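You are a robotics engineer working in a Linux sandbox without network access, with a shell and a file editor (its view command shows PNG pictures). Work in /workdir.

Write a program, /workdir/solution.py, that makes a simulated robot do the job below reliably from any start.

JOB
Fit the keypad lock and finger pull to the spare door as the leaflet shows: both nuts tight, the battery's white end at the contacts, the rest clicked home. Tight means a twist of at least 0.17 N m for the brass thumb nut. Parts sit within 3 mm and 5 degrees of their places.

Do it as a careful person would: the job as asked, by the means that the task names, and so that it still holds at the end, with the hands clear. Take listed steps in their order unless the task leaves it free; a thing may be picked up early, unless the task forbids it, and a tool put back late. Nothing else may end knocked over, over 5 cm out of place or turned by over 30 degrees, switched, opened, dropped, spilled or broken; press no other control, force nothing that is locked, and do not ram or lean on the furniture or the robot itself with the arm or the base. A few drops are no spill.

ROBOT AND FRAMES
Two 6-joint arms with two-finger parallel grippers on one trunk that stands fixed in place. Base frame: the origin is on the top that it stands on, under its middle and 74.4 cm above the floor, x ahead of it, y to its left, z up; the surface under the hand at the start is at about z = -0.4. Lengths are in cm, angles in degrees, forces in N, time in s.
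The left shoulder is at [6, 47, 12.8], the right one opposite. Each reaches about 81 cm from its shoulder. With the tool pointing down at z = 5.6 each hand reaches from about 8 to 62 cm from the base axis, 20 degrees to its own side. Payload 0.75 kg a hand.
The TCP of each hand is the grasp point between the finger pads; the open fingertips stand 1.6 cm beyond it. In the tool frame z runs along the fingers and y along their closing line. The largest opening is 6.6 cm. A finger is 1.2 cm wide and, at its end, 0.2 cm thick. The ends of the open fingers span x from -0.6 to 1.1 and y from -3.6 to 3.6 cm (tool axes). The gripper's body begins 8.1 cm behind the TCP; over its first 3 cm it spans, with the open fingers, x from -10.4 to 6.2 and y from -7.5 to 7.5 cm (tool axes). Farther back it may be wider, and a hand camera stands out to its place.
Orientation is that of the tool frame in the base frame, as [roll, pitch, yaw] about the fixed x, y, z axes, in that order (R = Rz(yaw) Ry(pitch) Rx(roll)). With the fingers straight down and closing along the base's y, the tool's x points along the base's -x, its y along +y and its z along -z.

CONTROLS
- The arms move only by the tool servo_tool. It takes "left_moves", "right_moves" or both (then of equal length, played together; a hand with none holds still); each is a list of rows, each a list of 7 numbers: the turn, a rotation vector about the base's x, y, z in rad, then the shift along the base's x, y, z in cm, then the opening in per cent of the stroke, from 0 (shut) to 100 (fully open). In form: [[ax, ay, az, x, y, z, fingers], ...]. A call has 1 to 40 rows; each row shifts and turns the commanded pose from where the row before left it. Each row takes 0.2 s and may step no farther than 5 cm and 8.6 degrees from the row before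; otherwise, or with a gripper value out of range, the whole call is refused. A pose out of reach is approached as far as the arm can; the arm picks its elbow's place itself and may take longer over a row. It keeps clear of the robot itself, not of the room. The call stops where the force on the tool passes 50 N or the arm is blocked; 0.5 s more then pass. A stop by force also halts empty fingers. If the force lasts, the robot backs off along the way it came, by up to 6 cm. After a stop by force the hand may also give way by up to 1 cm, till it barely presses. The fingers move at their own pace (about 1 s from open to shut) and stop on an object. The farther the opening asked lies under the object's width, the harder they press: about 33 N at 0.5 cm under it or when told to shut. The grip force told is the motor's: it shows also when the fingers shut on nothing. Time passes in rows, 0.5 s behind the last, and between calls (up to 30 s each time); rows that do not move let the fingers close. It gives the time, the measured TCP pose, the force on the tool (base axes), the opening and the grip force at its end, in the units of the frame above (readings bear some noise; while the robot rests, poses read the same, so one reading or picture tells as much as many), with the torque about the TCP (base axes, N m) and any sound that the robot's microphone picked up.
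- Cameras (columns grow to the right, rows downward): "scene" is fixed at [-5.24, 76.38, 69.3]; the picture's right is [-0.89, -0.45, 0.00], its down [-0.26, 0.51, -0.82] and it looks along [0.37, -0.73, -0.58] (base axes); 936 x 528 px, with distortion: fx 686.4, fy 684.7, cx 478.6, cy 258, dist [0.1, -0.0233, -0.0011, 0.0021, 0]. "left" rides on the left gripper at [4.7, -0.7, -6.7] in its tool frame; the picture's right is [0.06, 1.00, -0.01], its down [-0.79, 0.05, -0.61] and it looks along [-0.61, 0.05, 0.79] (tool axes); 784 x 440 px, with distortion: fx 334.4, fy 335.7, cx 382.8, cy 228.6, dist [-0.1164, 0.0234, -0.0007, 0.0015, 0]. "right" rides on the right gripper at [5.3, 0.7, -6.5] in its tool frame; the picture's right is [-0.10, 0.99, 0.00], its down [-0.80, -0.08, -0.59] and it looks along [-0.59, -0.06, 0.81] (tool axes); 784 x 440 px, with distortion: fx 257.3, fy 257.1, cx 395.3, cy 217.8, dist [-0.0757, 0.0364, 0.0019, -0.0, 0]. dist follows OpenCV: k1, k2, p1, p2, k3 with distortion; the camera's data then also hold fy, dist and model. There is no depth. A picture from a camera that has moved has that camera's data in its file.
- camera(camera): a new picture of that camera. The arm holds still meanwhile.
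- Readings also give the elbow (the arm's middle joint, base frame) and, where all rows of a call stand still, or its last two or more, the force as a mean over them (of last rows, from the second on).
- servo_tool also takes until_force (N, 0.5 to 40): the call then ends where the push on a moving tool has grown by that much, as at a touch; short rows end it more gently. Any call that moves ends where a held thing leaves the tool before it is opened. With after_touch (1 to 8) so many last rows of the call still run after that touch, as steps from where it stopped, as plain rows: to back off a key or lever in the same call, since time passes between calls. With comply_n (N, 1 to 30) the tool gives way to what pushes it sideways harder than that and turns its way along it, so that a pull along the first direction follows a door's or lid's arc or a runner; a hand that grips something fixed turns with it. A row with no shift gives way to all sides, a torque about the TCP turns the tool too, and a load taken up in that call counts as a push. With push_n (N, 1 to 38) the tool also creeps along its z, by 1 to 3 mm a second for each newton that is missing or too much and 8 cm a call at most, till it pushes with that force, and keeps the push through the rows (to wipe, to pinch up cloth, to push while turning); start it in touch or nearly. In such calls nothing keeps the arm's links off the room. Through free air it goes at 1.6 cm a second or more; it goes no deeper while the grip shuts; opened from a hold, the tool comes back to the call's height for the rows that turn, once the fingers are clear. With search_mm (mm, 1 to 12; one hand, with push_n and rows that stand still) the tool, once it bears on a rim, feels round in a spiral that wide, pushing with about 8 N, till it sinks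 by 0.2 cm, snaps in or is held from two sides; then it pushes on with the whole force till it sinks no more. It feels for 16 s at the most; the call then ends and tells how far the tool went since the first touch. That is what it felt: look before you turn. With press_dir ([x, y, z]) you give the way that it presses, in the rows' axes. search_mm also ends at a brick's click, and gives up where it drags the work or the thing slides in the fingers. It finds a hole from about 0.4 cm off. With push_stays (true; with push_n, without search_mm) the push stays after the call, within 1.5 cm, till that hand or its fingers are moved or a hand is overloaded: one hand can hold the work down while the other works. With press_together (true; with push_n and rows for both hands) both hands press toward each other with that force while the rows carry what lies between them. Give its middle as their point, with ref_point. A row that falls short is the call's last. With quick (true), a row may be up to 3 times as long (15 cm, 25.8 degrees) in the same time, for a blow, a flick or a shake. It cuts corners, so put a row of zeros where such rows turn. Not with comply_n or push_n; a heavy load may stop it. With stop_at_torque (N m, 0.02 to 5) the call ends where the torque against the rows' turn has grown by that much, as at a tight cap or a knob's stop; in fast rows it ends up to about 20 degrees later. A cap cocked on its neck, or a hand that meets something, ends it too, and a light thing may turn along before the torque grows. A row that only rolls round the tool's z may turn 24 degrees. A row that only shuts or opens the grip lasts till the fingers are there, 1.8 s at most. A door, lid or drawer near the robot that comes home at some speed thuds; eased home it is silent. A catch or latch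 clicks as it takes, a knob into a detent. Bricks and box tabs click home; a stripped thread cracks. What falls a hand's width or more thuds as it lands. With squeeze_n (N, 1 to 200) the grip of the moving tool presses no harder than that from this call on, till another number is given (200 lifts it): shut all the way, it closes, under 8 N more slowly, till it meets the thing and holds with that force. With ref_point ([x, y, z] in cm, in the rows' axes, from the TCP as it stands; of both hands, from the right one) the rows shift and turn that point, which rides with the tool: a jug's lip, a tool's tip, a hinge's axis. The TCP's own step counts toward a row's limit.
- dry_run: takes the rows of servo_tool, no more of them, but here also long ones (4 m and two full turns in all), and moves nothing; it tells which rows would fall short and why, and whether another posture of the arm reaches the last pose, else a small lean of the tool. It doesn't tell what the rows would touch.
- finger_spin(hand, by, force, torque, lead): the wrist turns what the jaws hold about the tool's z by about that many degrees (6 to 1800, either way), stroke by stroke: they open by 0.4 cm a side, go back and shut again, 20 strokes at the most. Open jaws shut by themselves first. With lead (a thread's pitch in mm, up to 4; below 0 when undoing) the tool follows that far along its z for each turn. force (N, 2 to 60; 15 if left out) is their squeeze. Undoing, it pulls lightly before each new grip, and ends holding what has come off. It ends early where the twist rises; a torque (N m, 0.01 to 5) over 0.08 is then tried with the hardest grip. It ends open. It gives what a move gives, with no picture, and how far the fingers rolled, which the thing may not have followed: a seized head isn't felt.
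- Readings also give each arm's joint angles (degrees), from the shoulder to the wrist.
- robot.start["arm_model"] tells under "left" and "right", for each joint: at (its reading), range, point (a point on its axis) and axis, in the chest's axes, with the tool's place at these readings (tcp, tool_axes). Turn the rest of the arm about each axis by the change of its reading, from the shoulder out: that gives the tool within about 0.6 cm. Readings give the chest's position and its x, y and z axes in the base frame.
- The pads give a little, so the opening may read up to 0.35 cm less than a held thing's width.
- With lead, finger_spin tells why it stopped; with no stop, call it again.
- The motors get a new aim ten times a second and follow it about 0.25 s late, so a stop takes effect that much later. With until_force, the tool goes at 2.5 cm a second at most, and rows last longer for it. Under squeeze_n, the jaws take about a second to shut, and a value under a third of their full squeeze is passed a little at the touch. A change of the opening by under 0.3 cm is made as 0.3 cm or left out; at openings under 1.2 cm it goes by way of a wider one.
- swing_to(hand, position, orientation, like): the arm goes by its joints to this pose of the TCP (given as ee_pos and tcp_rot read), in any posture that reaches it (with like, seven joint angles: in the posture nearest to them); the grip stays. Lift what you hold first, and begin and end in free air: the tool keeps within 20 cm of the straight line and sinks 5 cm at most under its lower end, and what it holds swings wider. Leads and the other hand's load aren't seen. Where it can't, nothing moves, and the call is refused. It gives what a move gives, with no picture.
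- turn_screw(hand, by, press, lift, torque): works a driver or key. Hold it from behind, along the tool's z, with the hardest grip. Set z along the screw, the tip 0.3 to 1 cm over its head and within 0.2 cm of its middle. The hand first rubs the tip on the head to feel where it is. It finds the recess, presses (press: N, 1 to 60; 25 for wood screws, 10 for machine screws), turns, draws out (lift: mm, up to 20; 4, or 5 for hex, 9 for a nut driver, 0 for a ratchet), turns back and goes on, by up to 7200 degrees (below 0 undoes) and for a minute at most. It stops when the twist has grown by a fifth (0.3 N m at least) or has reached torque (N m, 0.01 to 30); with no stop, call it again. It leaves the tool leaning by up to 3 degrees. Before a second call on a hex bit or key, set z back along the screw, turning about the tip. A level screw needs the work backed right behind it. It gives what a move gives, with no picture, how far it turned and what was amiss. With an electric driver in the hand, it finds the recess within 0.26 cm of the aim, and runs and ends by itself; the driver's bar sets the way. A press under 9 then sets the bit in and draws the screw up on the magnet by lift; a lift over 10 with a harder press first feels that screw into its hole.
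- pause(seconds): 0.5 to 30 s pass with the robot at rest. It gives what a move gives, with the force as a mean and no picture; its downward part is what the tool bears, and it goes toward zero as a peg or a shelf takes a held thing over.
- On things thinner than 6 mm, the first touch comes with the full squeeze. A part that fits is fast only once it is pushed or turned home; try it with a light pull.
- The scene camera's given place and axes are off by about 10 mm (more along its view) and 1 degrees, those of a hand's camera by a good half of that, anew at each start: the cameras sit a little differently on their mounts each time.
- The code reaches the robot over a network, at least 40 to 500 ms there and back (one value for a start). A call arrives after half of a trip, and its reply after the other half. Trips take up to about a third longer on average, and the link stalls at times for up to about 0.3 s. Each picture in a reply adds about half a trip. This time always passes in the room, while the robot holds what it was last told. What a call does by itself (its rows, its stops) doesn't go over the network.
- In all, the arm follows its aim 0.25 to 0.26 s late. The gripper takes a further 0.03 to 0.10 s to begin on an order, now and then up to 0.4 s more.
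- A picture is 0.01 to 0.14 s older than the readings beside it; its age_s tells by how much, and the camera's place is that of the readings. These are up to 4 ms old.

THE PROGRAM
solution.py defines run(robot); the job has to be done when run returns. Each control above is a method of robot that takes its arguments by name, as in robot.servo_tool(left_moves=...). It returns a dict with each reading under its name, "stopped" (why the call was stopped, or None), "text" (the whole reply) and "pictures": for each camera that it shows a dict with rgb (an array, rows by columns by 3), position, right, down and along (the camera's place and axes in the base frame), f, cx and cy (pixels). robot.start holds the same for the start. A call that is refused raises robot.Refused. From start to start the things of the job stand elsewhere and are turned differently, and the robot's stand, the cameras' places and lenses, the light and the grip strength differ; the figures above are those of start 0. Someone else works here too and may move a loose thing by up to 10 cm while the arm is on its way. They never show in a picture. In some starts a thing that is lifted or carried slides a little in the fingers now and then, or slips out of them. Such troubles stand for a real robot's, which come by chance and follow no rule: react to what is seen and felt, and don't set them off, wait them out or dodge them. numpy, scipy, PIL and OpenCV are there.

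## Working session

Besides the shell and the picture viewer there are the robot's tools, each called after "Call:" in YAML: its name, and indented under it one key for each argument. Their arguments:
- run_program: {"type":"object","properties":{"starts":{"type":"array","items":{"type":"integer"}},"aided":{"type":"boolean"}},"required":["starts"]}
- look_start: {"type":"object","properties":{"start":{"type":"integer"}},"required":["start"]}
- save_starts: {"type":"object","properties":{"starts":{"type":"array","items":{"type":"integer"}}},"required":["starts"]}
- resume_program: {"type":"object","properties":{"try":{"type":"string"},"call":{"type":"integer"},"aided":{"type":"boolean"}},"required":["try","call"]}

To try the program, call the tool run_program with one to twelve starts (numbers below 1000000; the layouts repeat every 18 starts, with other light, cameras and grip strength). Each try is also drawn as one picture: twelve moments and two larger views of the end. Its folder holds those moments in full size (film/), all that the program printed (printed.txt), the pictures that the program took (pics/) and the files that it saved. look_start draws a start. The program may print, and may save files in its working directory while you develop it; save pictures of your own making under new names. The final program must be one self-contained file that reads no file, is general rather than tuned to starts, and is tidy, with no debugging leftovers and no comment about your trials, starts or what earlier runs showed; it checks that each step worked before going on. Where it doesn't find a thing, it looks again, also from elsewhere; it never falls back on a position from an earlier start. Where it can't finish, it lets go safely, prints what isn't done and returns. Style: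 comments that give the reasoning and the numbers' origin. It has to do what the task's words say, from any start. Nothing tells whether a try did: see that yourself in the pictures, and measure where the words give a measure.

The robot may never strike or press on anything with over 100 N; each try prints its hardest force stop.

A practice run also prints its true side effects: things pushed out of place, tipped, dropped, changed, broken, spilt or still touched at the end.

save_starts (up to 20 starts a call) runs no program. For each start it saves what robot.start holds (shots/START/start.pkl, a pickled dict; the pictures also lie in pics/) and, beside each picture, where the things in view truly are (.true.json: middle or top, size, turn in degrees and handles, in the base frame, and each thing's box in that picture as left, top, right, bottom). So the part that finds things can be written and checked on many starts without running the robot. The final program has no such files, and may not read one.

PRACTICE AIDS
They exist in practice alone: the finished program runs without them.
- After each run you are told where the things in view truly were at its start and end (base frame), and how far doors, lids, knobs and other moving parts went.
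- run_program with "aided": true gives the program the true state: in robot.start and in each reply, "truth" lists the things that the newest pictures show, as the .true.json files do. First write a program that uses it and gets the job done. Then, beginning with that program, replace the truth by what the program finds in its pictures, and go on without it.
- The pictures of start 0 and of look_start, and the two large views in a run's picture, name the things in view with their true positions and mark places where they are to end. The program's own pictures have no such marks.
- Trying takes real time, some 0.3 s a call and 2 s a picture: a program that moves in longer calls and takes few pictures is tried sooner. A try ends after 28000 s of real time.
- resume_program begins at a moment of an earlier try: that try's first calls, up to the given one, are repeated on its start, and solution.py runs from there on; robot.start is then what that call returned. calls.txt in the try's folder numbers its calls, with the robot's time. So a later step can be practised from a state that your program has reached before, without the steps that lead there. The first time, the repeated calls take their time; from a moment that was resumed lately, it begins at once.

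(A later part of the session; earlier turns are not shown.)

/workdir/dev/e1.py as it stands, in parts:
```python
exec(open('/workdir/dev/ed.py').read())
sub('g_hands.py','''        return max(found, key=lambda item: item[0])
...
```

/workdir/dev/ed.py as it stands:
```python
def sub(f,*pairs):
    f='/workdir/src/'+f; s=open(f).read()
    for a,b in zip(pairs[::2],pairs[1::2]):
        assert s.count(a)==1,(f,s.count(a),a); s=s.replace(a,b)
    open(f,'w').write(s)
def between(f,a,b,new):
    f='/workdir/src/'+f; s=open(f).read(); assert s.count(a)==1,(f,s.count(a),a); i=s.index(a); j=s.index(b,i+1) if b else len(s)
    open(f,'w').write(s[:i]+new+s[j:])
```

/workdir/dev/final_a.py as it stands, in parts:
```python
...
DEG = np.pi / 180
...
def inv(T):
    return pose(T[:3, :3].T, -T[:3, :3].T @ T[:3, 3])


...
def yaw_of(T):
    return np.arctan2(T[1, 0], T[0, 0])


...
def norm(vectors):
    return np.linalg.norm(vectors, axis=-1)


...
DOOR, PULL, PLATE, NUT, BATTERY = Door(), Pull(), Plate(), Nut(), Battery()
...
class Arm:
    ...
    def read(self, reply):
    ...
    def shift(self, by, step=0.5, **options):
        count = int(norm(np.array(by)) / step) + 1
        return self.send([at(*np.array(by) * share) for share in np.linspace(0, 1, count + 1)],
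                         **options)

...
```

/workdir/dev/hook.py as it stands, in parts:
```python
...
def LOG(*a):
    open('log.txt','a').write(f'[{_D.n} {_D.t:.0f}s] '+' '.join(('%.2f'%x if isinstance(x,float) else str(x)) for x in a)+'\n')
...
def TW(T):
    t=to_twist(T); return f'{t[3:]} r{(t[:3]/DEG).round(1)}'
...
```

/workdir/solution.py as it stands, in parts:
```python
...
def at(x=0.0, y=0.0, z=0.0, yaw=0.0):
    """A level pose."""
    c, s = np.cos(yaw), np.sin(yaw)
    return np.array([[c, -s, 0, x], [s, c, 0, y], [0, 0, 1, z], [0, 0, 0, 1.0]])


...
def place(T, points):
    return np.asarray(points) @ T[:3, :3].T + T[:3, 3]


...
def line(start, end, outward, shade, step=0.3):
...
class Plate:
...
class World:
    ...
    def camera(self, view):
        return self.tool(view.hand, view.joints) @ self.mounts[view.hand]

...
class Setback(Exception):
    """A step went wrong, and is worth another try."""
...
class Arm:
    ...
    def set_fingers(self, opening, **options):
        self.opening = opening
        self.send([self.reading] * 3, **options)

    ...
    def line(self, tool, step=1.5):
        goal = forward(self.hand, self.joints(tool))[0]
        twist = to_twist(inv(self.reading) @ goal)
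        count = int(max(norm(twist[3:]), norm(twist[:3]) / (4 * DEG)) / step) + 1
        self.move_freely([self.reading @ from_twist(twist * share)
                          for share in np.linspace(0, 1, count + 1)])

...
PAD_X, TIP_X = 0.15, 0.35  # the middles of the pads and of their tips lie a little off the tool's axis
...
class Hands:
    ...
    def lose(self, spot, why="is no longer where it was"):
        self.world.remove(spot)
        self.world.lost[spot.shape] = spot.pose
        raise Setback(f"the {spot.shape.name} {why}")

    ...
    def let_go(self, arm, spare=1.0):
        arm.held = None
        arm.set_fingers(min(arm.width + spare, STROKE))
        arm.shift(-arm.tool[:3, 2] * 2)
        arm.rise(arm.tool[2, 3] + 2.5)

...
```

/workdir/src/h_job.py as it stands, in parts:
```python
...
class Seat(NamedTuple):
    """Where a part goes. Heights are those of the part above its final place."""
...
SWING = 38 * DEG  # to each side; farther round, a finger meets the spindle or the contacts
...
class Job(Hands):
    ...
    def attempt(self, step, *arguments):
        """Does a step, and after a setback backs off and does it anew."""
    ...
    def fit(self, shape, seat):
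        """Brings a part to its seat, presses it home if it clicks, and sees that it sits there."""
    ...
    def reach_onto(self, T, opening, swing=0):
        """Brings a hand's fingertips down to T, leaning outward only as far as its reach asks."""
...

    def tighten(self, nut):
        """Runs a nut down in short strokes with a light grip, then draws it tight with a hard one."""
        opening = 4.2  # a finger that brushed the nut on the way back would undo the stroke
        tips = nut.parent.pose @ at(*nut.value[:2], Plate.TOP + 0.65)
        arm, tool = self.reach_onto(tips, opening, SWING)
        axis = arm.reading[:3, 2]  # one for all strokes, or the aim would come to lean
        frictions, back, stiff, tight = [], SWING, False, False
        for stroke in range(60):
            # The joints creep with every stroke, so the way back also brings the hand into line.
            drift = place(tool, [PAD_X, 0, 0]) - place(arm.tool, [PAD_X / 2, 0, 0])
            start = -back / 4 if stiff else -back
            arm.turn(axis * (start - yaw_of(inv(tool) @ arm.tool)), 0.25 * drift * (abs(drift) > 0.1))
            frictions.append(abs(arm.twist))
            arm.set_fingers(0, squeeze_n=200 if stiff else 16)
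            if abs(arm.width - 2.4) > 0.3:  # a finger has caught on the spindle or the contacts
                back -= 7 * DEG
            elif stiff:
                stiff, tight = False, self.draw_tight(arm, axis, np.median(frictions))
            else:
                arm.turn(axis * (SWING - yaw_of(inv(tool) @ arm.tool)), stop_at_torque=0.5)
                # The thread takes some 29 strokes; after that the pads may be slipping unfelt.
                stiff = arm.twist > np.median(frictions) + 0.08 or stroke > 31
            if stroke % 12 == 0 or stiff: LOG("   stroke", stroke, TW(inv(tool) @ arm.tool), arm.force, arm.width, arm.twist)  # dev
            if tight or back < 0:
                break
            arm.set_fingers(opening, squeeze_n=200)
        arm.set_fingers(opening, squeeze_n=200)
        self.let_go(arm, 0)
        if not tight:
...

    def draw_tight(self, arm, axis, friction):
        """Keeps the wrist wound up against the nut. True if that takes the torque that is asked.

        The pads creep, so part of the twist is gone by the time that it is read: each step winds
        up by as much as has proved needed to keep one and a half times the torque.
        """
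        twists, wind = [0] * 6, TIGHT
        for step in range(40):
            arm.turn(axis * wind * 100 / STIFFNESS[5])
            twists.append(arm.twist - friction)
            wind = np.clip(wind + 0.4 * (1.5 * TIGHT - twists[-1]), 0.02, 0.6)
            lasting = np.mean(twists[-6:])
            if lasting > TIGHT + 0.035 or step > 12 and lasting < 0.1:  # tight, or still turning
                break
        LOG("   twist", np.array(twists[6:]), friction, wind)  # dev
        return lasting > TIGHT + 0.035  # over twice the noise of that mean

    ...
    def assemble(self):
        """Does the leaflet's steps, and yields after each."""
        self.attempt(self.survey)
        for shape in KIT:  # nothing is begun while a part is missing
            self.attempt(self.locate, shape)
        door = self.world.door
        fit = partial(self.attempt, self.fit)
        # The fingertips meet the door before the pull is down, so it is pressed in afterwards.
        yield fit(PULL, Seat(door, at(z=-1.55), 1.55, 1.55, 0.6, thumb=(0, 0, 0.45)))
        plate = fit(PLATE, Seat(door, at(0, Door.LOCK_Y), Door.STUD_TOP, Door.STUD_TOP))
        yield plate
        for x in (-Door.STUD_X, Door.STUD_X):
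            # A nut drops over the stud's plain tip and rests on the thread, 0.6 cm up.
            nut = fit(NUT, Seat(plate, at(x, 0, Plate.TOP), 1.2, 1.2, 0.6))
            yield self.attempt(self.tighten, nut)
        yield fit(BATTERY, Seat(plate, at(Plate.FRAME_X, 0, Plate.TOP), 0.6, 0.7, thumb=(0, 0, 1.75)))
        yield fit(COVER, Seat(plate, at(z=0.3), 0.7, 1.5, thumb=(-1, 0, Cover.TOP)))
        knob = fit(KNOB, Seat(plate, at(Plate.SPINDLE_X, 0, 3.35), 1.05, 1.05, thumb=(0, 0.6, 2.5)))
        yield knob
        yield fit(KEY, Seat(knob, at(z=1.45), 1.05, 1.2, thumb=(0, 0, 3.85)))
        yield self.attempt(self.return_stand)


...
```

Call:
resume_program:
  try: "041_start125"
  call: 292
  aided: true

```text
start 125: the program ran to its end; ended at 459 s after 1 calls; force stops 0; side effects: the hand isn't clear of lock nut1; picture: runs/043_start125/film.png
truly, at the start (base frame, cm): lock plate middle [20.5, 22.0, 2.2], turned -84.0 degrees; blue finger pull middle [49.2, -24.0, 1.0], turned 83.0 degrees; brass thumb nut middle [28.1, -29.1, 0.7], turned 39.0 degrees; brass thumb nut middle [21.4, -27.1, 0.7], turned -126.0 degrees; green block battery middle [33.3, 18.7, 0.9], turned -1.0 degrees; keypad cover middle [15.8, 35.2, 1.5], turned -63.0 degrees; silver lock knob middle [32.8, -25.0, 1.2], turned 148.0 degrees; red master key middle [41.8, -42.1, 2.6], turned 110.0 degrees; keypad lock leaflet middle [59.5, 28.0, 13.0], turned -75.0 degrees; key stand middle [41.8, -42.1, 0.9], turned -70.0 degrees
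truly, at the end (base frame, cm): lock plate middle [31.1, 9.4, 6.0], turned -76.0 degrees; blue finger pull middle [32.9, 2.2, 3.3], turned 104.0 degrees; brass thumb nut middle [28.1, -29.1, 0.7], turned 39.0 degrees; brass thumb nut middle [24.7, 7.9, 6.1], turned 171.0 degrees; green block battery middle [33.3, 18.7, 0.9], turned -1.0 degrees; keypad cover middle [15.8, 35.2, 1.5], turned -63.0 degrees; silver lock knob middle [32.8, -25.0, 1.2], turned 148.0 degrees; red master key middle [41.8, -42.1, 2.6], turned 110.0 degrees; key stand middle [41.8, -42.1, 0.9], turned -70.0 degrees; keypad lock leaflet middle [59.5, 28.0, 13.0], turned -75.0 degrees
t: 459.2
left_ee_pos: [24.93, 8.76, 6.49]
left_tcp_rot: [178.4, -0.8, -125.3]
left_wrist_force: [0.9, -0.7, -0.1]
left_moment: [0.06, 0.05, -0.06]
left_gripper_width: 4.16
left_grip_force: 0.0
left_joint angles: [63.0, 19.8, 0.0, 94.9, 1.7, 66.3, 116.9]
left_elbow: [13.2, 33.0, 39.01]
right_ee_pos: [27.96, -38.36, 30.19]
right_tcp_rot: [-179.3, -0.1, -177.2]
right_wrist_force: [3.7, 2.1, 2.3]
right_moment: [-0.08, 0.06, 0.04]
right_gripper_width: 6.55
right_grip_force: 0.0
right_joint angles: [22.0, -21.4, 0.0, 97.4, -0.6, 104.3, 19.0]
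right_elbow: [1.0, -48.98, 42.88]
left joints allow a turn about the tool's z of: [290.0, -50.0]
chest position: [0.0, 0.01, 12.8]
chest axes: [[1.0, 0.0, 0.0], [0.0, 1.0, 0.0], [0.0, 0.0, 1.0]]
{'name': 'brass thumb nut', 'centre': [28.1, -29.1, 0.7], 'size': [2.5, 2.5, 1.4], 'yaw': 39.0, 'tilt': 0, 'foot_top_z': [0.0, 1.4]}
{'name': 'brass thumb nut', 'centre': [24.7, 7.9, 6.1], 'size': [2.5, 2.5, 1.4], 'yaw': 171.0, 'tilt': 0, 'foot_top_z': [5.4, 6.8]}
```

Call:
resume_program:
  try: "041_start125"
  call: 295
  aided: true

```text
start 125: the program ran to its end; ended at 465 s after 1 calls; force stops 0; side effects: the hand isn't clear of lock nut1; picture: runs/044_start125/film.png
truly, at the start (base frame, cm): lock plate middle [20.5, 22.0, 2.2], turned -84.0 degrees; blue finger pull middle [49.2, -24.0, 1.0], turned 83.0 degrees; brass thumb nut middle [28.1, -29.1, 0.7], turned 39.0 degrees; brass thumb nut middle [21.4, -27.1, 0.7], turned -126.0 degrees; green block battery middle [33.3, 18.7, 0.9], turned -1.0 degrees; keypad cover middle [15.8, 35.2, 1.5], turned -63.0 degrees; silver lock knob middle [32.8, -25.0, 1.2], turned 148.0 degrees; red master key middle [41.8, -42.1, 2.6], turned 110.0 degrees; keypad lock leaflet middle [59.5, 28.0, 13.0], turned -75.0 degrees; key stand middle [41.8, -42.1, 0.9], turned -70.0 degrees
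truly, at the end (base frame, cm): lock plate middle [31.2, 9.4, 6.0], turned -76.0 degrees; blue finger pull middle [32.9, 2.2, 3.3], turned 104.0 degrees; brass thumb nut middle [28.1, -29.1, 0.7], turned 39.0 degrees; brass thumb nut middle [26.3, 7.4, 6.0], turned 63.0 degrees; green block battery middle [33.3, 18.7, 0.9], turned -1.0 degrees; keypad cover middle [15.8, 35.2, 1.5], turned -63.0 degrees; silver lock knob middle [32.8, -25.0, 1.2], turned 148.0 degrees; red master key middle [41.8, -42.1, 2.6], turned 110.0 degrees; key stand middle [41.8, -42.1, 0.9], turned -70.0 degrees; keypad lock leaflet middle [59.5, 28.0, 13.0], turned -75.0 degrees
t: 465.0
left_ee_pos: [24.8, 8.57, 6.58]
left_tcp_rot: [-179.1, -1.9, 159.4]
left_wrist_force: [0.4, -1.3, -0.1]
left_mean force: [1.82, -4.15, -0.18]
left_moment: [-0.07, -0.05, 0.08]
left_gripper_width: 4.21
left_grip_force: 0.1
left_joint angles: [63.0, 19.8, 0.0, 94.7, 2.2, 66.3, 41.5]
left_elbow: [13.2, 32.99, 39.0]
right_ee_pos: [27.96, -38.34, 30.19]
right_tcp_rot: [-179.3, -0.1, -177.2]
right_wrist_force: [3.5, 1.8, 3.1]
right_mean force: [3.66, 1.46, 3.6]
right_moment: [-0.11, 0.08, 0.03]
right_gripper_width: 6.55
right_grip_force: 0.1
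right_joint angles: [22.0, -21.4, 0.0, 97.4, -0.6, 104.3, 19.0]
right_elbow: [1.01, -49.02, 42.9]
left joints allow a turn about the tool's z of: [210.0, -130.0]
chest position: [0.0, 0.01, 12.8]
chest axes: [[1.0, 0.0, 0.0], [0.0, 1.0, 0.0], [0.0, 0.0, 1.0]]
{'name': 'brass thumb nut', 'centre': [28.1, -29.1, 0.7], 'size': [2.5, 2.5, 1.4], 'yaw': 39.0, 'tilt': 0, 'foot_top_z': [0.0, 1.4]}
{'name': 'brass thumb nut', 'centre': [26.3, 7.4, 6.0], 'size': [2.5, 2.5, 1.4], 'yaw': 63.0, 'tilt': 90, 'foot_top_z': [4.4, 7.7]}
```

```bash
cd /workdir; cp dev/final_a.py solution.py
```

```text
(no output)
```

```bash
cd /workdir; cat > dev/exp_nut.py <<'EOF'
import numpy as np
from scipy.spatial.transform import Rotation as R
DOWNS = [0, 0, 0, 0]
def run(robot):
    ax = R.from_euler("xyz", robot.start["left_tcp_rot"], degrees=True).as_matrix()[:, 2]
    def show(tag, r):
        n = [t for t in robot.camera(camera="left").get("truth", []) if "nut" in t["name"] and t["centre"][1] > 0]
        print(tag, r["left_ee_pos"], r["left_wrist_force"], r["left_gripper_width"], [(t["centre"], t["yaw"], t["tilt"], t["foot_top_z"]) for t in n])
    def turn(deg, op, dz=0, **k):
        n = int(abs(deg) / 7) + 1
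        return robot.servo_tool(left_moves=[[*(ax * np.radians(deg) / n).tolist(), 0, 0, dz / n, op]] * n, **k)
    show("start", robot.start)
    op = 4.2 / 6.6 * 100
    show("back", turn(-38, op))
    for dz in DOWNS:
        show("shut", robot.servo_tool(left_moves=[[0] * 7] * 2, squeeze_n=16))
        if dz:
            show("down", robot.servo_tool(left_moves=[[0, 0, 0, 0, 0, -dz / 2, 0]] * 2))
        show("turn", turn(76, 0, stop_at_torque=0.5))
        show("open", robot.servo_tool(left_moves=[[0] * 6 + [op]] * 2, squeeze_n=200))
        turn(-76, op, dz)
EOF
cp dev/exp_nut.py solution.py
```

```text
(no output)
```

Call:
resume_program:
  try: "041_start125"
  call: 287
  aided: true

```text
start 125: the program ran to its end; ended at 488 s after 31 calls; force stops 0; side effects: lock plate is still touched; picture: runs/045_start125/film.png
truly, at the start (base frame, cm): lock plate middle [20.5, 22.0, 2.2], turned -84.0 degrees; blue finger pull middle [49.2, -24.0, 1.0], turned 83.0 degrees; brass thumb nut middle [28.1, -29.1, 0.7], turned 39.0 degrees; brass thumb nut middle [21.4, -27.1, 0.7], turned -126.0 degrees; green block battery middle [33.3, 18.7, 0.9], turned -1.0 degrees; keypad cover middle [15.8, 35.2, 1.5], turned -63.0 degrees; silver lock knob middle [32.8, -25.0, 1.2], turned 148.0 degrees; red master key middle [41.8, -42.1, 2.6], turned 110.0 degrees; keypad lock leaflet middle [59.5, 28.0, 13.0], turned -75.0 degrees; key stand middle [41.8, -42.1, 0.9], turned -70.0 degrees
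truly, at the end (base frame, cm): lock plate middle [31.2, 9.5, 6.0], turned -75.0 degrees; blue finger pull middle [32.9, 2.2, 3.3], turned 104.0 degrees; brass thumb nut middle [28.1, -29.1, 0.7], turned 39.0 degrees; brass thumb nut middle [24.7, 7.9, 6.0], turned -40.0 degrees; green block battery middle [33.3, 18.7, 0.9], turned -1.0 degrees; keypad cover middle [15.8, 35.2, 1.5], turned -63.0 degrees; silver lock knob middle [32.8, -25.0, 1.2], turned 148.0 degrees; red master key middle [41.8, -42.1, 2.6], turned 110.0 degrees; key stand middle [41.8, -42.1, 0.9], turned -70.0 degrees; keypad lock leaflet middle [59.5, 28.0, 13.0], turned -75.0 degrees
start [24.74, 8.5, 6.96] [-0.3, -0.6, 2.1] 4.16 [([24.7, 7.9, 6.1], -115.0, 0, [5.4, 6.8])]
back [24.77, 8.66, 6.61] [-0.3, 1.5, 1.0] 4.16 [([24.7, 7.9, 6.1], -115.0, 0, [5.4, 6.8])]
shut [24.94, 8.58, 6.61] [0.3, 0.1, 0.8] 2.37 [([24.7, 7.9, 6.1], -113.0, 0, [5.4, 6.8])]
turn [25.07, 8.2, 6.8] [2.9, -7.2, 0.3] 2.37 [([24.7, 7.9, 6.2], 171.0, 1, [5.5, 7.0])]
open [24.88, 8.54, 6.63] [1.2, -3.0, 0.4] 4.16 [([24.7, 7.9, 6.1], 171.0, 0, [5.4, 6.8])]
shut [25.06, 8.69, 6.62] [0.0, 1.5, 0.4] 2.39 [([24.7, 7.9, 6.1], 171.0, 0, [5.4, 6.8])]
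turn [25.2, 8.12, 6.61] [2.2, -6.4, 1.0] 2.42 [([24.7, 7.9, 6.1], 95.0, 0, [5.4, 6.8])]
open [24.94, 8.53, 6.55] [0.3, -2.0, 0.9] 4.21 [([24.7, 7.9, 6.1], 94.0, 0, [5.4, 6.8])]
shut [25.11, 8.73, 6.44] [3.5, -4.6, 2.5] 2.37 [([24.7, 7.9, 6.1], 96.0, 0, [5.4, 6.8])]
turn [25.28, 8.09, 6.46] [4.1, -8.9, -1.1] 2.37 [([24.7, 7.9, 6.0], 21.0, 0, [5.3, 6.7])]
open [24.97, 8.6, 6.37] [1.6, -4.5, -0.3] 4.16 [([24.7, 7.9, 6.0], 21.0, 0, [5.3, 6.7])]
shut [24.98, 8.55, 6.36] [2.3, -2.0, 0.7] 2.37 [([24.7, 7.9, 6.0], 31.0, 0, [5.3, 6.7])]
turn [25.03, 8.15, 6.43] [4.2, -8.5, -0.4] 2.37 [([24.7, 7.9, 6.0], -40.0, 0, [5.3, 6.7])]
open [24.85, 8.54, 6.42] [1.8, -4.1, 0.0] 4.16 [([24.7, 7.9, 6.0], -40.0, 0, [5.3, 6.7])]
```

```bash
cd /workdir; cp dev/final_a.py solution.py
```

```text
(no output)
```

```bash
cd /workdir; sed 's/DOWNS = .*/DOWNS = [0.3, 0.3, 0.3, 0]/' dev/exp_nut.py > solution.py
```

```text
(no output)
```

Call:
resume_program:
  try: "041_start125"
  call: 287
  aided: true

```text
start 125: the program ran to its end; ended at 491 s after 37 calls; force stops 0; side effects: the hand isn't clear of lock nut1; picture: runs/046_start125/film.png
truly, at the start (base frame, cm): lock plate middle [20.5, 22.0, 2.2], turned -84.0 degrees; blue finger pull middle [49.2, -24.0, 1.0], turned 83.0 degrees; brass thumb nut middle [28.1, -29.1, 0.7], turned 39.0 degrees; brass thumb nut middle [21.4, -27.1, 0.7], turned -126.0 degrees; green block battery middle [33.3, 18.7, 0.9], turned -1.0 degrees; keypad cover middle [15.8, 35.2, 1.5], turned -63.0 degrees; silver lock knob middle [32.8, -25.0, 1.2], turned 148.0 degrees; red master key middle [41.8, -42.1, 2.6], turned 110.0 degrees; keypad lock leaflet middle [59.5, 28.0, 13.0], turned -75.0 degrees; key stand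 middle [41.8, -42.1, 0.9], turned -70.0 degrees
truly, at the end (base frame, cm): lock plate middle [31.2, 9.5, 6.0], turned -75.0 degrees; blue finger pull middle [32.9, 2.2, 3.3], turned 104.0 degrees; brass thumb nut middle [28.1, -29.1, 0.7], turned 39.0 degrees; brass thumb nut middle [24.7, 7.9, 6.0], turned -51.0 degrees; green block battery middle [33.3, 18.7, 0.9], turned -1.0 degrees; keypad cover middle [15.8, 35.2, 1.5], turned -63.0 degrees; silver lock knob middle [32.8, -25.0, 1.2], turned 148.0 degrees; red master key middle [41.8, -42.1, 2.6], turned 110.0 degrees; key stand middle [41.8, -42.1, 0.9], turned -70.0 degrees; keypad lock leaflet middle [59.5, 28.0, 13.0], turned -75.0 degrees
start [24.74, 8.5, 6.96] [-0.3, -0.6, 2.1] 4.16 [([24.7, 7.9, 6.1], -115.0, 0, [5.4, 6.8])]
back [24.74, 8.72, 6.68] [-1.7, 4.5, 0.7] 4.16 [([24.7, 7.9, 6.1], -115.0, 0, [5.4, 6.8])]
shut [24.96, 8.55, 6.65] [1.7, -1.7, 1.1] 2.37 [([24.7, 7.9, 6.1], -114.0, 0, [5.4, 6.8])]
down [24.96, 8.55, 6.65] [-0.1, 0.4, 2.3] 2.37 [([24.7, 7.9, 6.1], -114.0, 0, [5.4, 6.8])]
turn [25.1, 8.16, 6.66] [3.7, -6.4, -0.4] 2.37 [([24.7, 7.9, 6.1], 171.0, 0, [5.4, 6.8])]
open [24.88, 8.46, 6.6] [0.8, -2.0, 2.2] 4.16 [([24.7, 7.9, 6.1], 171.0, 0, [5.4, 6.8])]
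shut [25.09, 8.69, 6.54] [0.5, -0.1, -0.4] 2.39 [([24.7, 7.9, 6.1], 172.0, 0, [5.4, 6.8])]
down [25.09, 8.69, 6.53] [0.4, 0.7, 0.0] 2.39 [([24.7, 7.9, 6.1], 172.0, 0, [5.4, 6.8])]
turn [25.22, 8.1, 6.54] [4.6, -8.8, -0.3] 2.42 [([24.7, 7.9, 6.0], 94.0, 0, [5.3, 6.7])]
open [24.94, 8.69, 6.4] [-0.2, 0.0, -0.2] 4.21 [([24.7, 7.9, 6.0], 94.0, 0, [5.3, 6.7])]
shut [25.17, 8.81, 6.37] [0.0, 2.1, 0.0] 2.35 [([24.7, 7.9, 6.0], 97.0, 0, [5.3, 6.7])]
down [25.17, 8.81, 6.37] [1.5, 1.0, -0.5] 2.35 [([24.7, 7.9, 6.0], 97.0, 0, [5.3, 6.7])]
turn [25.35, 8.05, 6.42] [3.9, -9.4, -1.0] 2.37 [([24.7, 7.9, 6.0], 21.0, 0, [5.3, 6.7])]
open [25.07, 8.61, 6.35] [3.0, -3.7, 0.3] 4.14 [([24.7, 7.9, 6.0], 18.0, 0, [5.3, 6.7])]
shut [24.95, 8.56, 6.37] [1.1, -2.9, 0.6] 2.39 [([24.7, 7.9, 6.0], 24.0, 0, [5.3, 6.7])]
turn [25.05, 8.19, 6.44] [1.2, -6.7, -2.3] 2.42 [([24.7, 7.9, 6.0], -51.0, 0, [5.3, 6.7])]
open [24.82, 8.58, 6.43] [2.0, -4.0, -0.2] 4.21 [([24.7, 7.9, 6.0], -51.0, 0, [5.3, 6.7])]
```

```bash
cd /workdir; cp dev/final_a.py solution.py; cat runs/041_start117/printed.txt; cat runs/041_start116/printed.txt
```

```text
Trying again: the left arm was stopped: out of reach.
Trying again: the left arm was stopped: out of reach.
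Trying again: the left arm was stopped: out of reach.
Trying again: the left arm was stopped: stopped in row 12 (left hand): the arm was blocked; the commanded pose is now the measured one.
Trying again: the left arm was stopped: stopped in row 12 (left hand): the arm was blocked; the commanded pose is now the measured one.
Trying again: the left arm was stopped: out of reach.
Trying again: the left arm was stopped: out of reach.
Trying again: the left arm was stopped: stopped in row 12 (left hand): the arm was blocked; the commanded pose is now the measured one.
Trying again: the left arm was stopped: out of reach.
Trying again: the left arm was stopped: stopped in row 12 (left hand): the arm was blocked; the commanded pose is now the measured one.
The lock and the pull are fitted.
Trying again: the finger pull does not go into its seat.
Trying again: the finger pull does not go into its seat.
The lock and the pull are fitted.
```

```bash
cd /workdir; cp -r src dev/src_ctx9; cat > /tmp/e.py <<'EOF'
exec(open('/workdir/dev/ed.py').read())
sub('h_job.py',
'''    def tighten(self, nut):
''','''    def fasten(self, seat):
        """Puts a nut on its stud, unless it is still there from the try before, and tightens it."""
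        if norm((self.fitted[-1].pose - seat.pose)[:2, 3]) > 1:
            self.attempt(self.fit, NUT, seat)
        self.tighten(self.fitted[-1])

    def tighten(self, nut):
''',
'''            if abs(arm.width - 2.4) > 0.3:  # a finger has caught on the spindle or the contacts
                back -= 7 * DEG
''','''            gone = arm.width < 2.0  # the nut reads 2.4
            if gone or arm.width > 2.7:  # or a finger has caught on the spindle or the contacts
                back -= 7 * DEG
''',
'''                arm.turn(axis * (SWING - yaw_of(inv(tool) @ arm.tool)), stop_at_torque=0.5)
''','''                # Until the thread has taken, a sideways push would make the nut ride up and off.
                bearing = axis * 0.4 * (stroke < 2)
                arm.shift(bearing)
                arm.turn(axis * (SWING - yaw_of(inv(tool) @ arm.tool)), stop_at_torque=0.5)
''')
EOF
cat dev/ed.py; grep -n "def strain" -A22 src/f_plan.py; grep -n "def length_left" -A8 src/*.py
```

```text
def sub(f,*pairs):
    f='/workdir/src/'+f; s=open(f).read()
    for a,b in zip(pairs[::2],pairs[1::2]):
        assert s.count(a)==1,(f,s.count(a),a); s=s.replace(a,b)
    open(f,'w').write(s)
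def between(f,a,b,new):
    f='/workdir/src/'+f; s=open(f).read(); assert s.count(a)==1,(f,s.count(a),a); i=s.index(a); j=s.index(b,i+1) if b else len(s)
    open(f,'w').write(s[:i]+new+s[j:])
150:def strain(hand, tool):
151-    """How awkward a pose is for an arm; infinite where there is no room for a run-up to it."""
152-    q = inverse(hand, tool)
153-    spare = np.array([5, 8, 16, 60, 125, 8]) * DEG  # also keeps elbow and wrist from stretching
154-    if q is None or any(q < JOINT_LOW + spare) or any(q > JOINT_HIGH - 6 * DEG):
155-        return np.inf
156-    links = np.linspace(SHOULDER[hand], place(tool, [0, 0, -HAND]), 12)
157-    if norm(links[:, :2]).min() < 13 or tool[0, 3] < NEAR_END:  # the arm would brush the mast
158-        return np.inf
159-    return (q[5] / 2)**2 + q[3]**2 + max(0, 40 - q[2] / DEG) / 8
160-
161-
162-def off_floor(points, floor):
163-    """The points, with those near the surface raised, so that it does not count as in the way."""
164-    return np.c_[points[:, :2], np.maximum(points[:, 2], floor + 0.75)]
165-
166-
167-def grasp_cost(room, hand, shape, T, grasp):
168-    """The cost of this grasp on a thing at T; infinite without reach or room for it."""
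169-    tool = T @ grasp.tool
170-    cost = grasp.cost + max(strain(hand, tool), strain(hand, tool @ at(z=-3)))
171-    if cost == np.inf:
172-        return cost
src/a_geom.py:142:def length_left(hand, tool):
src/a_geom.py-143-    """How much farther the arm could stretch than it does for this pose."""
src/a_geom.py-144-    return ARM_LENGTH - norm(place(tool, [0, 0, -HAND]) - SHOULDER[hand])
src/a_geom.py-145-
src/a_geom.py-146-
src/a_geom.py-147-def inverse(hand, tool):
src/a_geom.py-148-    """Joint angles with the elbow up and the wrist bent down; None beyond the arm's length."""
src/a_geom.py-149-    side = SIDE[hand]
src/a_geom.py-150-    reach = tool[:3, 3] - HAND * tool[:3, 2] - SHOULDER[hand]
```

```bash
cd /workdir; cat src/a_geom.py | sed -n 85,164p; grep -n "def joints" -A16 src/d_world.py; grep -n "def tool" -A12 src/d_world.py
```

```text
def adjoint(T):
    """Takes a twist given in the frame T into the frame that T is given in."""
    out = np.zeros((6, 6))
    out[:3, :3] = out[3:, 3:] = T[:3, :3]
    x, y, z = T[:3, 3]
    out[3:, :3] = np.array([[0, -z, y], [z, 0, -x], [-y, x, 0]]) @ T[:3, :3]
    return out


def norm(vectors):
    return np.linalg.norm(vectors, axis=-1)


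def unit(vectors):
    return vectors / np.maximum(norm(vectors), 1e-9)[..., None]


# ------------------------------------------------------------------------------------------
# The arm. The lengths are those of robot.start["arm_model"], with its fixed third joint left
# out: waist, shoulder, elbow, forearm roll, wrist pitch, wrist roll.
# ------------------------------------------------------------------------------------------

SIDE = {"left": 1, "right": -1}
SHOULDER = {hand: np.array([6.0, 47.0 * side, 12.8]) for hand, side in SIDE.items()}
UPPER_ARM = np.array([5.955, 0.0, 30.0])
FOREARM, HAND = 30.0, 19.97
ARM_LENGTH = np.linalg.norm(UPPER_ARM) + FOREARM
JOINT_LOW = np.array([-175, -104, 2, -175, -105, -175]) * DEG
JOINT_HIGH = np.array([175, 70, 178, 175, 126, 175]) * DEG
FLANGE_TO_TOOL = np.array([[0, 0, 1], [0, 1, 0], [-1, 0, 0.0]])
DOWN = pose(np.diag([-1.0, 1, -1]), [0, 0, 0])  # fingers down, the camera looking along +x


def forward(hand, q):
    """The tool's pose, the six joint axes and a point on each axis."""
    side = SIDE[hand]
    waist = rot([0, 0, -side * q[0]])
    upper = waist @ rot([0, q[1], 0])
    fore = upper @ rot([0, q[2] - np.pi / 2, 0]) @ rot([-side * q[3], 0, 0])
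    flange = fore @ rot([0, q[4], 0]) @ rot([-side * q[5], 0, 0])
    shoulder = SHOULDER[hand]
    elbow = shoulder + upper @ UPPER_ARM
    wrist = elbow + FOREARM * fore[:, 0]
    axes = np.array([-side * UP, waist[:, 1], waist[:, 1],
                     -side * fore[:, 0], fore[:, 1], -side * flange[:, 0]])
    points = np.array([shoulder, shoulder, elbow, wrist, wrist, wrist])
    return pose(flange @ FLANGE_TO_TOOL, wrist + HAND * flange[:, 0]), axes, points


def jacobian(hand, q):
    """The tool's twist, in its own frame, for a turn of each joint."""
    tool, axes, points = forward(hand, q)
    R = tool[:3, :3]
    return np.hstack([axes @ R, np.cross(axes, tool[:3, 3] - points) @ R]).T


def length_left(hand, tool):
    """How much farther the arm could stretch than it does for this pose."""
    return ARM_LENGTH - norm(place(tool, [0, 0, -HAND]) - SHOULDER[hand])


def inverse(hand, tool):
    """Joint angles with the elbow up and the wrist bent down; None beyond the arm's length."""
    side = SIDE[hand]
    reach = tool[:3, 3] - HAND * tool[:3, 2] - SHOULDER[hand]
    upper, span = norm(UPPER_ARM), norm(reach)
    if not 1.0 < span < ARM_LENGTH:
        return None
    heading = np.arctan2(reach[1], reach[0])
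    crook = np.arctan2(UPPER_ARM[0], UPPER_ARM[2])
    shoulder = (np.arctan2(norm(reach[:2]), reach[2]) - crook
                - np.arccos((upper**2 + span**2 - FOREARM**2) / (2 * upper * span)))
    elbow = np.pi + crook - np.arccos((upper**2 + FOREARM**2 - span**2) / (2 * upper * FOREARM))
    fore = rot([0, 0, heading]) @ rot([0, shoulder + elbow - np.pi / 2, 0])
    M = fore.T @ tool[:3, :3] @ FLANGE_TO_TOOL.T
    return np.array([-side * heading, shoulder, elbow, -side * np.arctan2(M[1, 0], -M[2, 0]),
                     np.arccos(np.clip(M[0, 0], -1, 1)), -side * np.arctan2(M[0, 1], M[0, 2])])


78:    def joints(self, hand, tool):
79-        """The joint readings at which the tool is truly at this pose; None if out of reach."""
80-        nominal = tool
81-        for _ in range(2):
82-            q = inverse(hand, nominal)
83-            if q is None:
84-                return None
85-            nominal = tool @ inv(self.tool(hand, q)) @ nominal
86-        for _ in range(4):
87-            miss = to_twist(inv(self.tool(hand, q)) @ tool)
88-            q = q + np.clip(np.linalg.lstsq(jacobian(hand, q), miss, rcond=1e-4)[0], -0.2, 0.2)
89-        return q if norm(miss[3:]) < 0.1 and all(q > JOINT_LOW) and all(q < JOINT_HIGH) else None
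90-
91-    def slopes(self, hand, frames, spot):
92-        """How the spot's pose, as that hand's camera sees it, changes with all the unknowns."""
93-        out = np.zeros((6, len(self.covariance)))
94-        back = inv(spot.pose)
72:    def tool(self, hand, q):
73-        return self.frames(hand, q)[-1]
74-
75-    def camera(self, view):
76-        return self.tool(view.hand, view.joints) @ self.mounts[view.hand]
77-
78-    def joints(self, hand, tool):
79-        """The joint readings at which the tool is truly at this pose; None if out of reach."""
80-        nominal = tool
81-        for _ in range(2):
82-            q = inverse(hand, nominal)
83-            if q is None:
84-                return None
```

```bash
cd /workdir; cat > /tmp/e.py <<'EOF'
exec(open('/workdir/dev/ed.py').read())
between('h_job.py','    def tighten(self, nut):','    def draw_tight(',
'''    def fasten(self, seat):
        """Puts a nut on its stud, unless it is still there from the try before, and tightens it."""
        if norm((self.fitted[-1].pose - seat.pose)[:2, 3]) > 1:
            self.attempt(self.fit, NUT, seat)
        self.tighten(self.fitted[-1])

    def tighten(self, nut):
        """Runs a nut down in short strokes with a light grip, then draws it tight with a hard one."""
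        opening = 4.2  # a finger that brushed the nut on the way back would undo the stroke
        tips = nut.parent.pose @ at(*nut.value[:2], Plate.TOP + 0.65)
        arm, tool = self.reach_onto(tips, opening, SWING)
        axis = arm.reading[:3, 2]  # one for all strokes, or the aim would come to lean

        def turn_to(angle, shift, **options):
            arm.turn(axis * (angle - yaw_of(inv(tool) @ arm.tool)), shift, **options)

        frictions, back, bearing, stiff, tight = [], SWING, 0, False, False
        for stroke in range(60):
            # The joints creep with every stroke, so the way back also brings the hand into line.
            drift = place(tool, [PAD_X, 0, 0]) - place(arm.tool, [PAD_X / 2, 0, 0])
            turn_to(-back / 4 if stiff else -back, 0.25 * drift * (abs(drift) > 0.1) - bearing * axis)
            frictions.append(abs(arm.twist))
            arm.set_fingers(0, squeeze_n=200 if stiff else 16)
            gone, bearing = arm.width < 2.0, 0  # on the nut the opening reads 2.4
            if abs(arm.width - 2.4) > 0.3:  # a finger may have caught on the spindle or the contacts
                back -= 7 * DEG
            elif stiff:
                stiff, tight = False, self.draw_tight(arm, axis, np.median(frictions))
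            else:
                # Until the thread has taken, a sideways push would make the nut ride up and off.
                bearing = 0.4 * (stroke < 3)
                turn_to(SWING, bearing * axis, stop_at_torque=0.5)
                # The thread takes some 29 strokes; after that the pads may be slipping unfelt.
                stiff = arm.twist > np.median(frictions) + 0.08 or stroke > 31
            if stroke % 12 == 0 or stiff: LOG("   stroke", stroke, TW(inv(tool) @ arm.tool), arm.force, arm.width, arm.twist)  # dev
            arm.set_fingers(opening, squeeze_n=200)
            if tight or gone or back < 0:
                break
        self.let_go(arm, 0)
        if gone:
            self.lose(self.fitted.pop(), "has come off its stud")
        if not tight:
            raise Setback("the thumb nut did not come tight")

''')
sub('h_job.py','''            nut = fit(NUT, Seat(plate, at(x, 0, Plate.TOP), 1.2, 1.2, 0.6))
            yield self.attempt(self.tighten, nut)
''','''            yield self.attempt(self.fasten, Seat(plate, at(x, 0, Plate.TOP), 1.2, 1.2, 0.6))
''')
EOF
python /tmp/e.py && python dev/build.py && python -c "import ast;ast.parse(open('solution.py').read())"; cat dev/lg.sh; cat dev/drop.py | head -40
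```

```text
# lg.sh run from to [maxchars] : compact log between two patterns
sed -n "/$2/,/$3/p" /workdir/runs/$1/log.txt | grep -v "weak\|settle\|dry_run\|at grasp${X:+\\|$X}" | sed 's/ [0-9]*s\]/]/; s/  */ /g; s/\[ /[/g; s/ \]/]/g; s/\b0\././g; s/servo_tool//; s/; the commanded pose is now the measured one//' | cut -c1-${W:-150} | head -c ${4:-3000}
# practice only: lets parts fall during a carry
_rng=[None]; _seen={}
_travel=Hands.travel; _send=Arm.send
def _t(self,arm,tool):
    if _rng[0] is None: _rng[0]=np.random.default_rng(int(abs(arm.q).sum()*1e4)+SEED)
    arm.drop=False
    if arm.held and norm((arm.tool-tool)[:2,3])>6 and arm.held not in _seen:
        _seen[arm.held]=1; arm.drop=_rng[0].random()<PDROP.get(arm.held,0)
    try: _travel(self,arm,tool)
    finally: arm.drop=False
def _s(self,poses,**o):
    if getattr(self,'drop',False) and norm((poses[0]-poses[-1])[:2,3])>5:
        self.drop=False; k=int(_rng[0].integers(2,len(poses)+1)); _send(self,poses[:k]); LOG('DROP',self.held.name,(self.tool@self.grip)[:3,3])
        self.robot.servo_tool(**{self.hand+'_moves':[[0]*6+[min(100,(self.width+.5)/6.6*100)]]*5})
        return _send(self,[self.reading]*3)
    return _send(self,poses,**o)
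Hands.travel=_t; Arm.send=_s
SEED=11; PDROP={PULL:.3,PLATE:.2,NUT:.3,BATTERY:.9,COVER:.2,KNOB:.25,KEY:.25,STAND:.2}
```

Call:
run_program:
  starts: [116,117,125,107]
  aided: true

```text
start 116: the program ran to its end; ended at 1869 s after 1099 calls; force stops 0; side effects: none; picture: runs/047_start116/film.png
truly, at the start (base frame, cm): lock plate middle [39.3, 25.0, 2.2], turned -101.0 degrees; blue finger pull middle [32.2, -25.1, 1.0], turned -91.0 degrees; brass thumb nut middle [2.2, -17.8, 0.7], turned 104.0 degrees; brass thumb nut middle [14.0, -25.9, 0.7], turned 22.0 degrees; green block battery middle [11.7, -15.0, 0.8], turned 0.0 degrees; keypad cover middle [19.9, 30.3, 1.5], turned -35.0 degrees; silver lock knob middle [51.0, 33.6, 1.2], turned 10.0 degrees; red master key middle [32.5, -40.7, 2.6], turned 91.0 degrees; key stand middle [32.5, -40.7, 0.9], turned -94.0 degrees; keypad lock leaflet middle [70.5, 13.5, 13.6], turned -97.0 degrees
truly, at the end (base frame, cm): lock plate middle [37.7, 8.9, 6.0], turned -97.0 degrees; blue finger pull middle [36.8, 1.3, 3.3], turned 83.0 degrees; keypad cover middle [37.7, 8.9, 5.6], turned -97.0 degrees; silver lock knob middle [34.4, 9.3, 8.4], turned -96.0 degrees; red master key middle [34.4, 9.3, 10.5], turned 83.0 degrees; key stand middle [32.6, -40.6, 0.9], turned -94.0 degrees
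The lock and the pull are fitted.

start 117: the program ran to its end; ended at 1600 s after 873 calls; force stops 0; side effects: none; picture: runs/047_start117/film.png
truly, at the start (base frame, cm): lock plate middle [36.9, 7.3, 2.2], turned 155.0 degrees; blue finger pull middle [40.6, -43.1, 1.0], turned 153.0 degrees; brass thumb nut middle [58.1, 14.5, 0.7], turned -59.0 degrees; brass thumb nut middle [9.2, -26.3, 0.7], turned 114.0 degrees; green block battery middle [29.3, -29.1, 0.9], turned -30.0 degrees; keypad cover middle [27.9, 27.4, 1.5], turned -103.0 degrees; silver lock knob middle [19.2, -46.7, 1.2], turned 23.0 degrees; red master key middle [29.1, -40.3, 2.6], turned 121.0 degrees; key stand middle [29.1, -40.3, 0.9], turned -61.0 degrees
truly, at the end (base frame, cm): lock plate middle [39.1, 2.5, 6.0], turned -98.0 degrees; blue finger pull middle [37.9, -4.9, 3.3], turned 82.0 degrees; keypad cover middle [39.1, 2.5, 5.6], turned -98.0 degrees; silver lock knob middle [35.7, 3.0, 8.5], turned 82.0 degrees; red master key middle [35.7, 2.9, 10.6], turned -99.0 degrees; key stand middle [28.6, -40.6, 0.9], turned -61.0 degrees
The lock and the pull are fitted.

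start 125: the program ran to its end; ended at 1696 s after 1020 calls; force stops 0; side effects: none; picture: runs/047_start125/film.png
truly, at the start (base frame, cm): lock plate middle [20.5, 22.0, 2.2], turned -84.0 degrees; blue finger pull middle [49.2, -24.0, 1.0], turned 83.0 degrees; brass thumb nut middle [28.1, -29.1, 0.7], turned 39.0 degrees; brass thumb nut middle [21.4, -27.1, 0.7], turned -126.0 degrees; green block battery middle [33.3, 18.7, 0.9], turned -1.0 degrees; keypad cover middle [15.8, 35.2, 1.5], turned -63.0 degrees; silver lock knob middle [32.8, -25.0, 1.2], turned 148.0 degrees; red master key middle [41.8, -42.1, 2.6], turned 110.0 degrees; keypad lock leaflet middle [59.5, 28.0, 13.0], turned -75.0 degrees; key stand middle [41.8, -42.1, 0.9], turned -70.0 degrees
truly, at the end (base frame, cm): lock plate middle [31.2, 9.6, 6.0], turned -76.0 degrees; blue finger pull middle [32.9, 2.2, 3.3], turned 104.0 degrees; keypad cover middle [31.2, 9.6, 5.6], turned -76.0 degrees; silver lock knob middle [27.9, 8.8, 8.4], turned 104.0 degrees; red master key middle [27.9, 8.8, 10.6], turned 104.0 degrees; key stand middle [41.8, -42.0, 0.9], turned -70.0 degrees; keypad lock leaflet middle [59.5, 28.0, 13.0], turned -75.0 degrees
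The lock and the pull are fitted.

start 107: the program ran to its end; ended at 2124 s after 1086 calls; force stops 0; side effects: none; picture: runs/047_start107/film.png
truly, at the start (base frame, cm): lock plate middle [20.5, 22.0, 2.2], turned -85.0 degrees; blue finger pull middle [49.2, -24.0, 1.0], turned 83.0 degrees; brass thumb nut middle [28.1, -29.1, 0.7], turned 39.0 degrees; brass thumb nut middle [21.4, -27.1, 0.7], turned -126.0 degrees; green block battery middle [33.3, 18.6, 0.9], turned -2.0 degrees; keypad cover middle [15.8, 35.2, 1.5], turned -63.0 degrees; silver lock knob middle [32.8, -25.0, 1.2], turned 148.0 degrees; red master key middle [41.8, -42.1, 2.6], turned 110.0 degrees; keypad lock leaflet middle [59.5, 28.0, 13.0], turned -75.0 degrees; key stand middle [41.8, -42.1, 0.9], turned -70.0 degrees
truly, at the end (base frame, cm): lock plate middle [31.2, 9.6, 6.0], turned -76.0 degrees; blue finger pull middle [32.9, 2.2, 3.3], turned 104.0 degrees; keypad cover middle [31.2, 9.6, 5.6], turned -76.0 degrees; silver lock knob middle [27.9, 8.8, 8.4], turned 105.0 degrees; red master key middle [27.8, 8.8, 10.6], turned 104.0 degrees; key stand middle [41.9, -42.0, 0.9], turned -70.0 degrees; keypad lock leaflet middle [59.5, 28.0, 13.0], turned -75.0 degrees
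The lock and the pull are fitted.
```

```bash
cd /workdir; for s in 116 107; do echo "#### $s"; X="grip\|hover\|again" W=170 bash dev/lg.sh 047_start$s "== finger" "== lock plate" 3200; done; for s in 116 117 125 107; do echo $s $(grep -c "above" runs/047_start$s/log.txt) $(grep -c '!!' runs/047_start$s/log.txt); done
```

```text
#### 116
[63] == finger pull
[64] fetch finger pull right False [31.75 -25. -.31] [.15 -1.24 2.58] r[. . .]
[77] shut .60 [-.11 -.1 .01] r[. -.1 -.2] [1.07 .44 2.69]
[89] put [-.01 -.06 .01] r[-. -.4 -.1] .00 [1. 1.6 13.3]
[94] fetch finger pull left True [21.84 -.83 3.67] [-.15 . 2.68] r[. . 180.]
[109] shut 3.08 [.13 -.04 .13] r[-. .2 -.] [-.84 -.49 3.22]
[128] above [.04 -.05] [.09 -.14 1.98] r[-.4 -.2 .1] [-4.87 6.67 -.55]
[140] down [-.04 .02 .57] r[.2 .2 -.] [-.34 -1.37 11.68] truth-est [.61 -.24 -.08] yaw -.5 tilt 1
[152] seated finger pull 1.00 [.05 -.04 .07 -.] truth-est [.59 -.21 .03] yaw -.4 tilt 0
[158] >  {} heard: snap
[158] pushed [1.77 -2.57 14.08] True
[169] seated finger pull 1.00 [.03 -.05 -.07 -.] truth-est [.62 -.21 .07] yaw -.4 tilt 0
[169] == lock plate
#### 107
[63] == finger pull
[64] fetch finger pull right True [49.25 -24.25 .23] [.15 . 2.68] r[. . .]
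[69] fetch finger pull right True [49.3 -23.98 .07] [.15 . 2.68] r[. . .]
[82] shut 3.07 [-.02 -.15 .1] r[.4 .2 .1] [-2.27 -1.04 2.28]
[95] above [-.05 -.05] [-.05 -.03 1.94] r[.3 . .] [1.19 2.26 2.07]
[104] down [.08 -.03 1.37] r[.3 -.2 .] [-3.18 -4.22 19.48] truth-est [.14 -.18 .02] yaw .0 tilt 1
[112] above [-.09 -.02] [-.1 . 1.95] r[. .2 .2] [-2.89 -4.52 .24]
[121] down [.14 .1 1.26] r[.4 -. -.] [2.12 5.21 21.56] truth-est [-.09 -.18 -.03] yaw .1 tilt 1
[138] above [.06 -.04] [.07 -.1 1.99] r[-.2 . .1] [-2.74 -4.83 -.07]
[148] down [.16 .17 1.13] r[.1 .5 .1] [-1.11 .97 18.68] truth-est [-.2 -.23 -.02] yaw 1.0 tilt 1
[154] above [-.22 -.06] [-.22 -.09 1.79] r[-.2 .1 .1] [1.16 2.9 1.82]
[163] down [-.14 -.08 1.3] r[-.2 -.2 .1] [-3.1 -3.74 19.01] truth-est [-.17 -.22 .01] yaw 1.0 tilt 0
[169] above [-.08 .08] [-.09 .01 2.01] r[-.1 .1 .1] [-2.64 -4.81 .05]
[179] down [.07 .3 .37] r[.5 1. -.1] [2.48 6. 4.41] truth-est [-.18 -.24 -.16] yaw .2 tilt 1
[191] seated finger pull 1.00 [. .04 .02 .] truth-est [-.14 .04 -.05] yaw -.0 tilt 0
[200] >  {} heard: snap
[200] pushed [.89 3.77 25.26] True
[211] seated finger pull 1.00 [.02 .04 -.08 .] truth-est [-.14 .03 -.03] yaw .1 tilt 0
[211] == lock plate
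116 8 0
117 8 0
125 8 0
107 12 0
```

```bash
cd /workdir; python - <<'EOF'
import glob,json,numpy as np
L=[l.split() for l in open('runs/041_start117/calls.txt')]
# stretches without camera
last=0
for i,l in enumerate(L):
    if l[-1]=='camera':
        if i-last>25: print(last+1,L[last][1],'->',i+1,l[1])
        last=i
print(len(L))
EOF
ls runs/041_start117/film
```

```text
286 487.5 -> 444 812.4
531 950.1 -> 747 1385.2
1044
00_0s.png
01_57s.png
02_93s.png
03_191s.png
04_302s.png
05_461s.png
06_633s.png
07_869s.png
08_1073s.png
09_1321s.png
10_1546s.png
11_1880s.png
```

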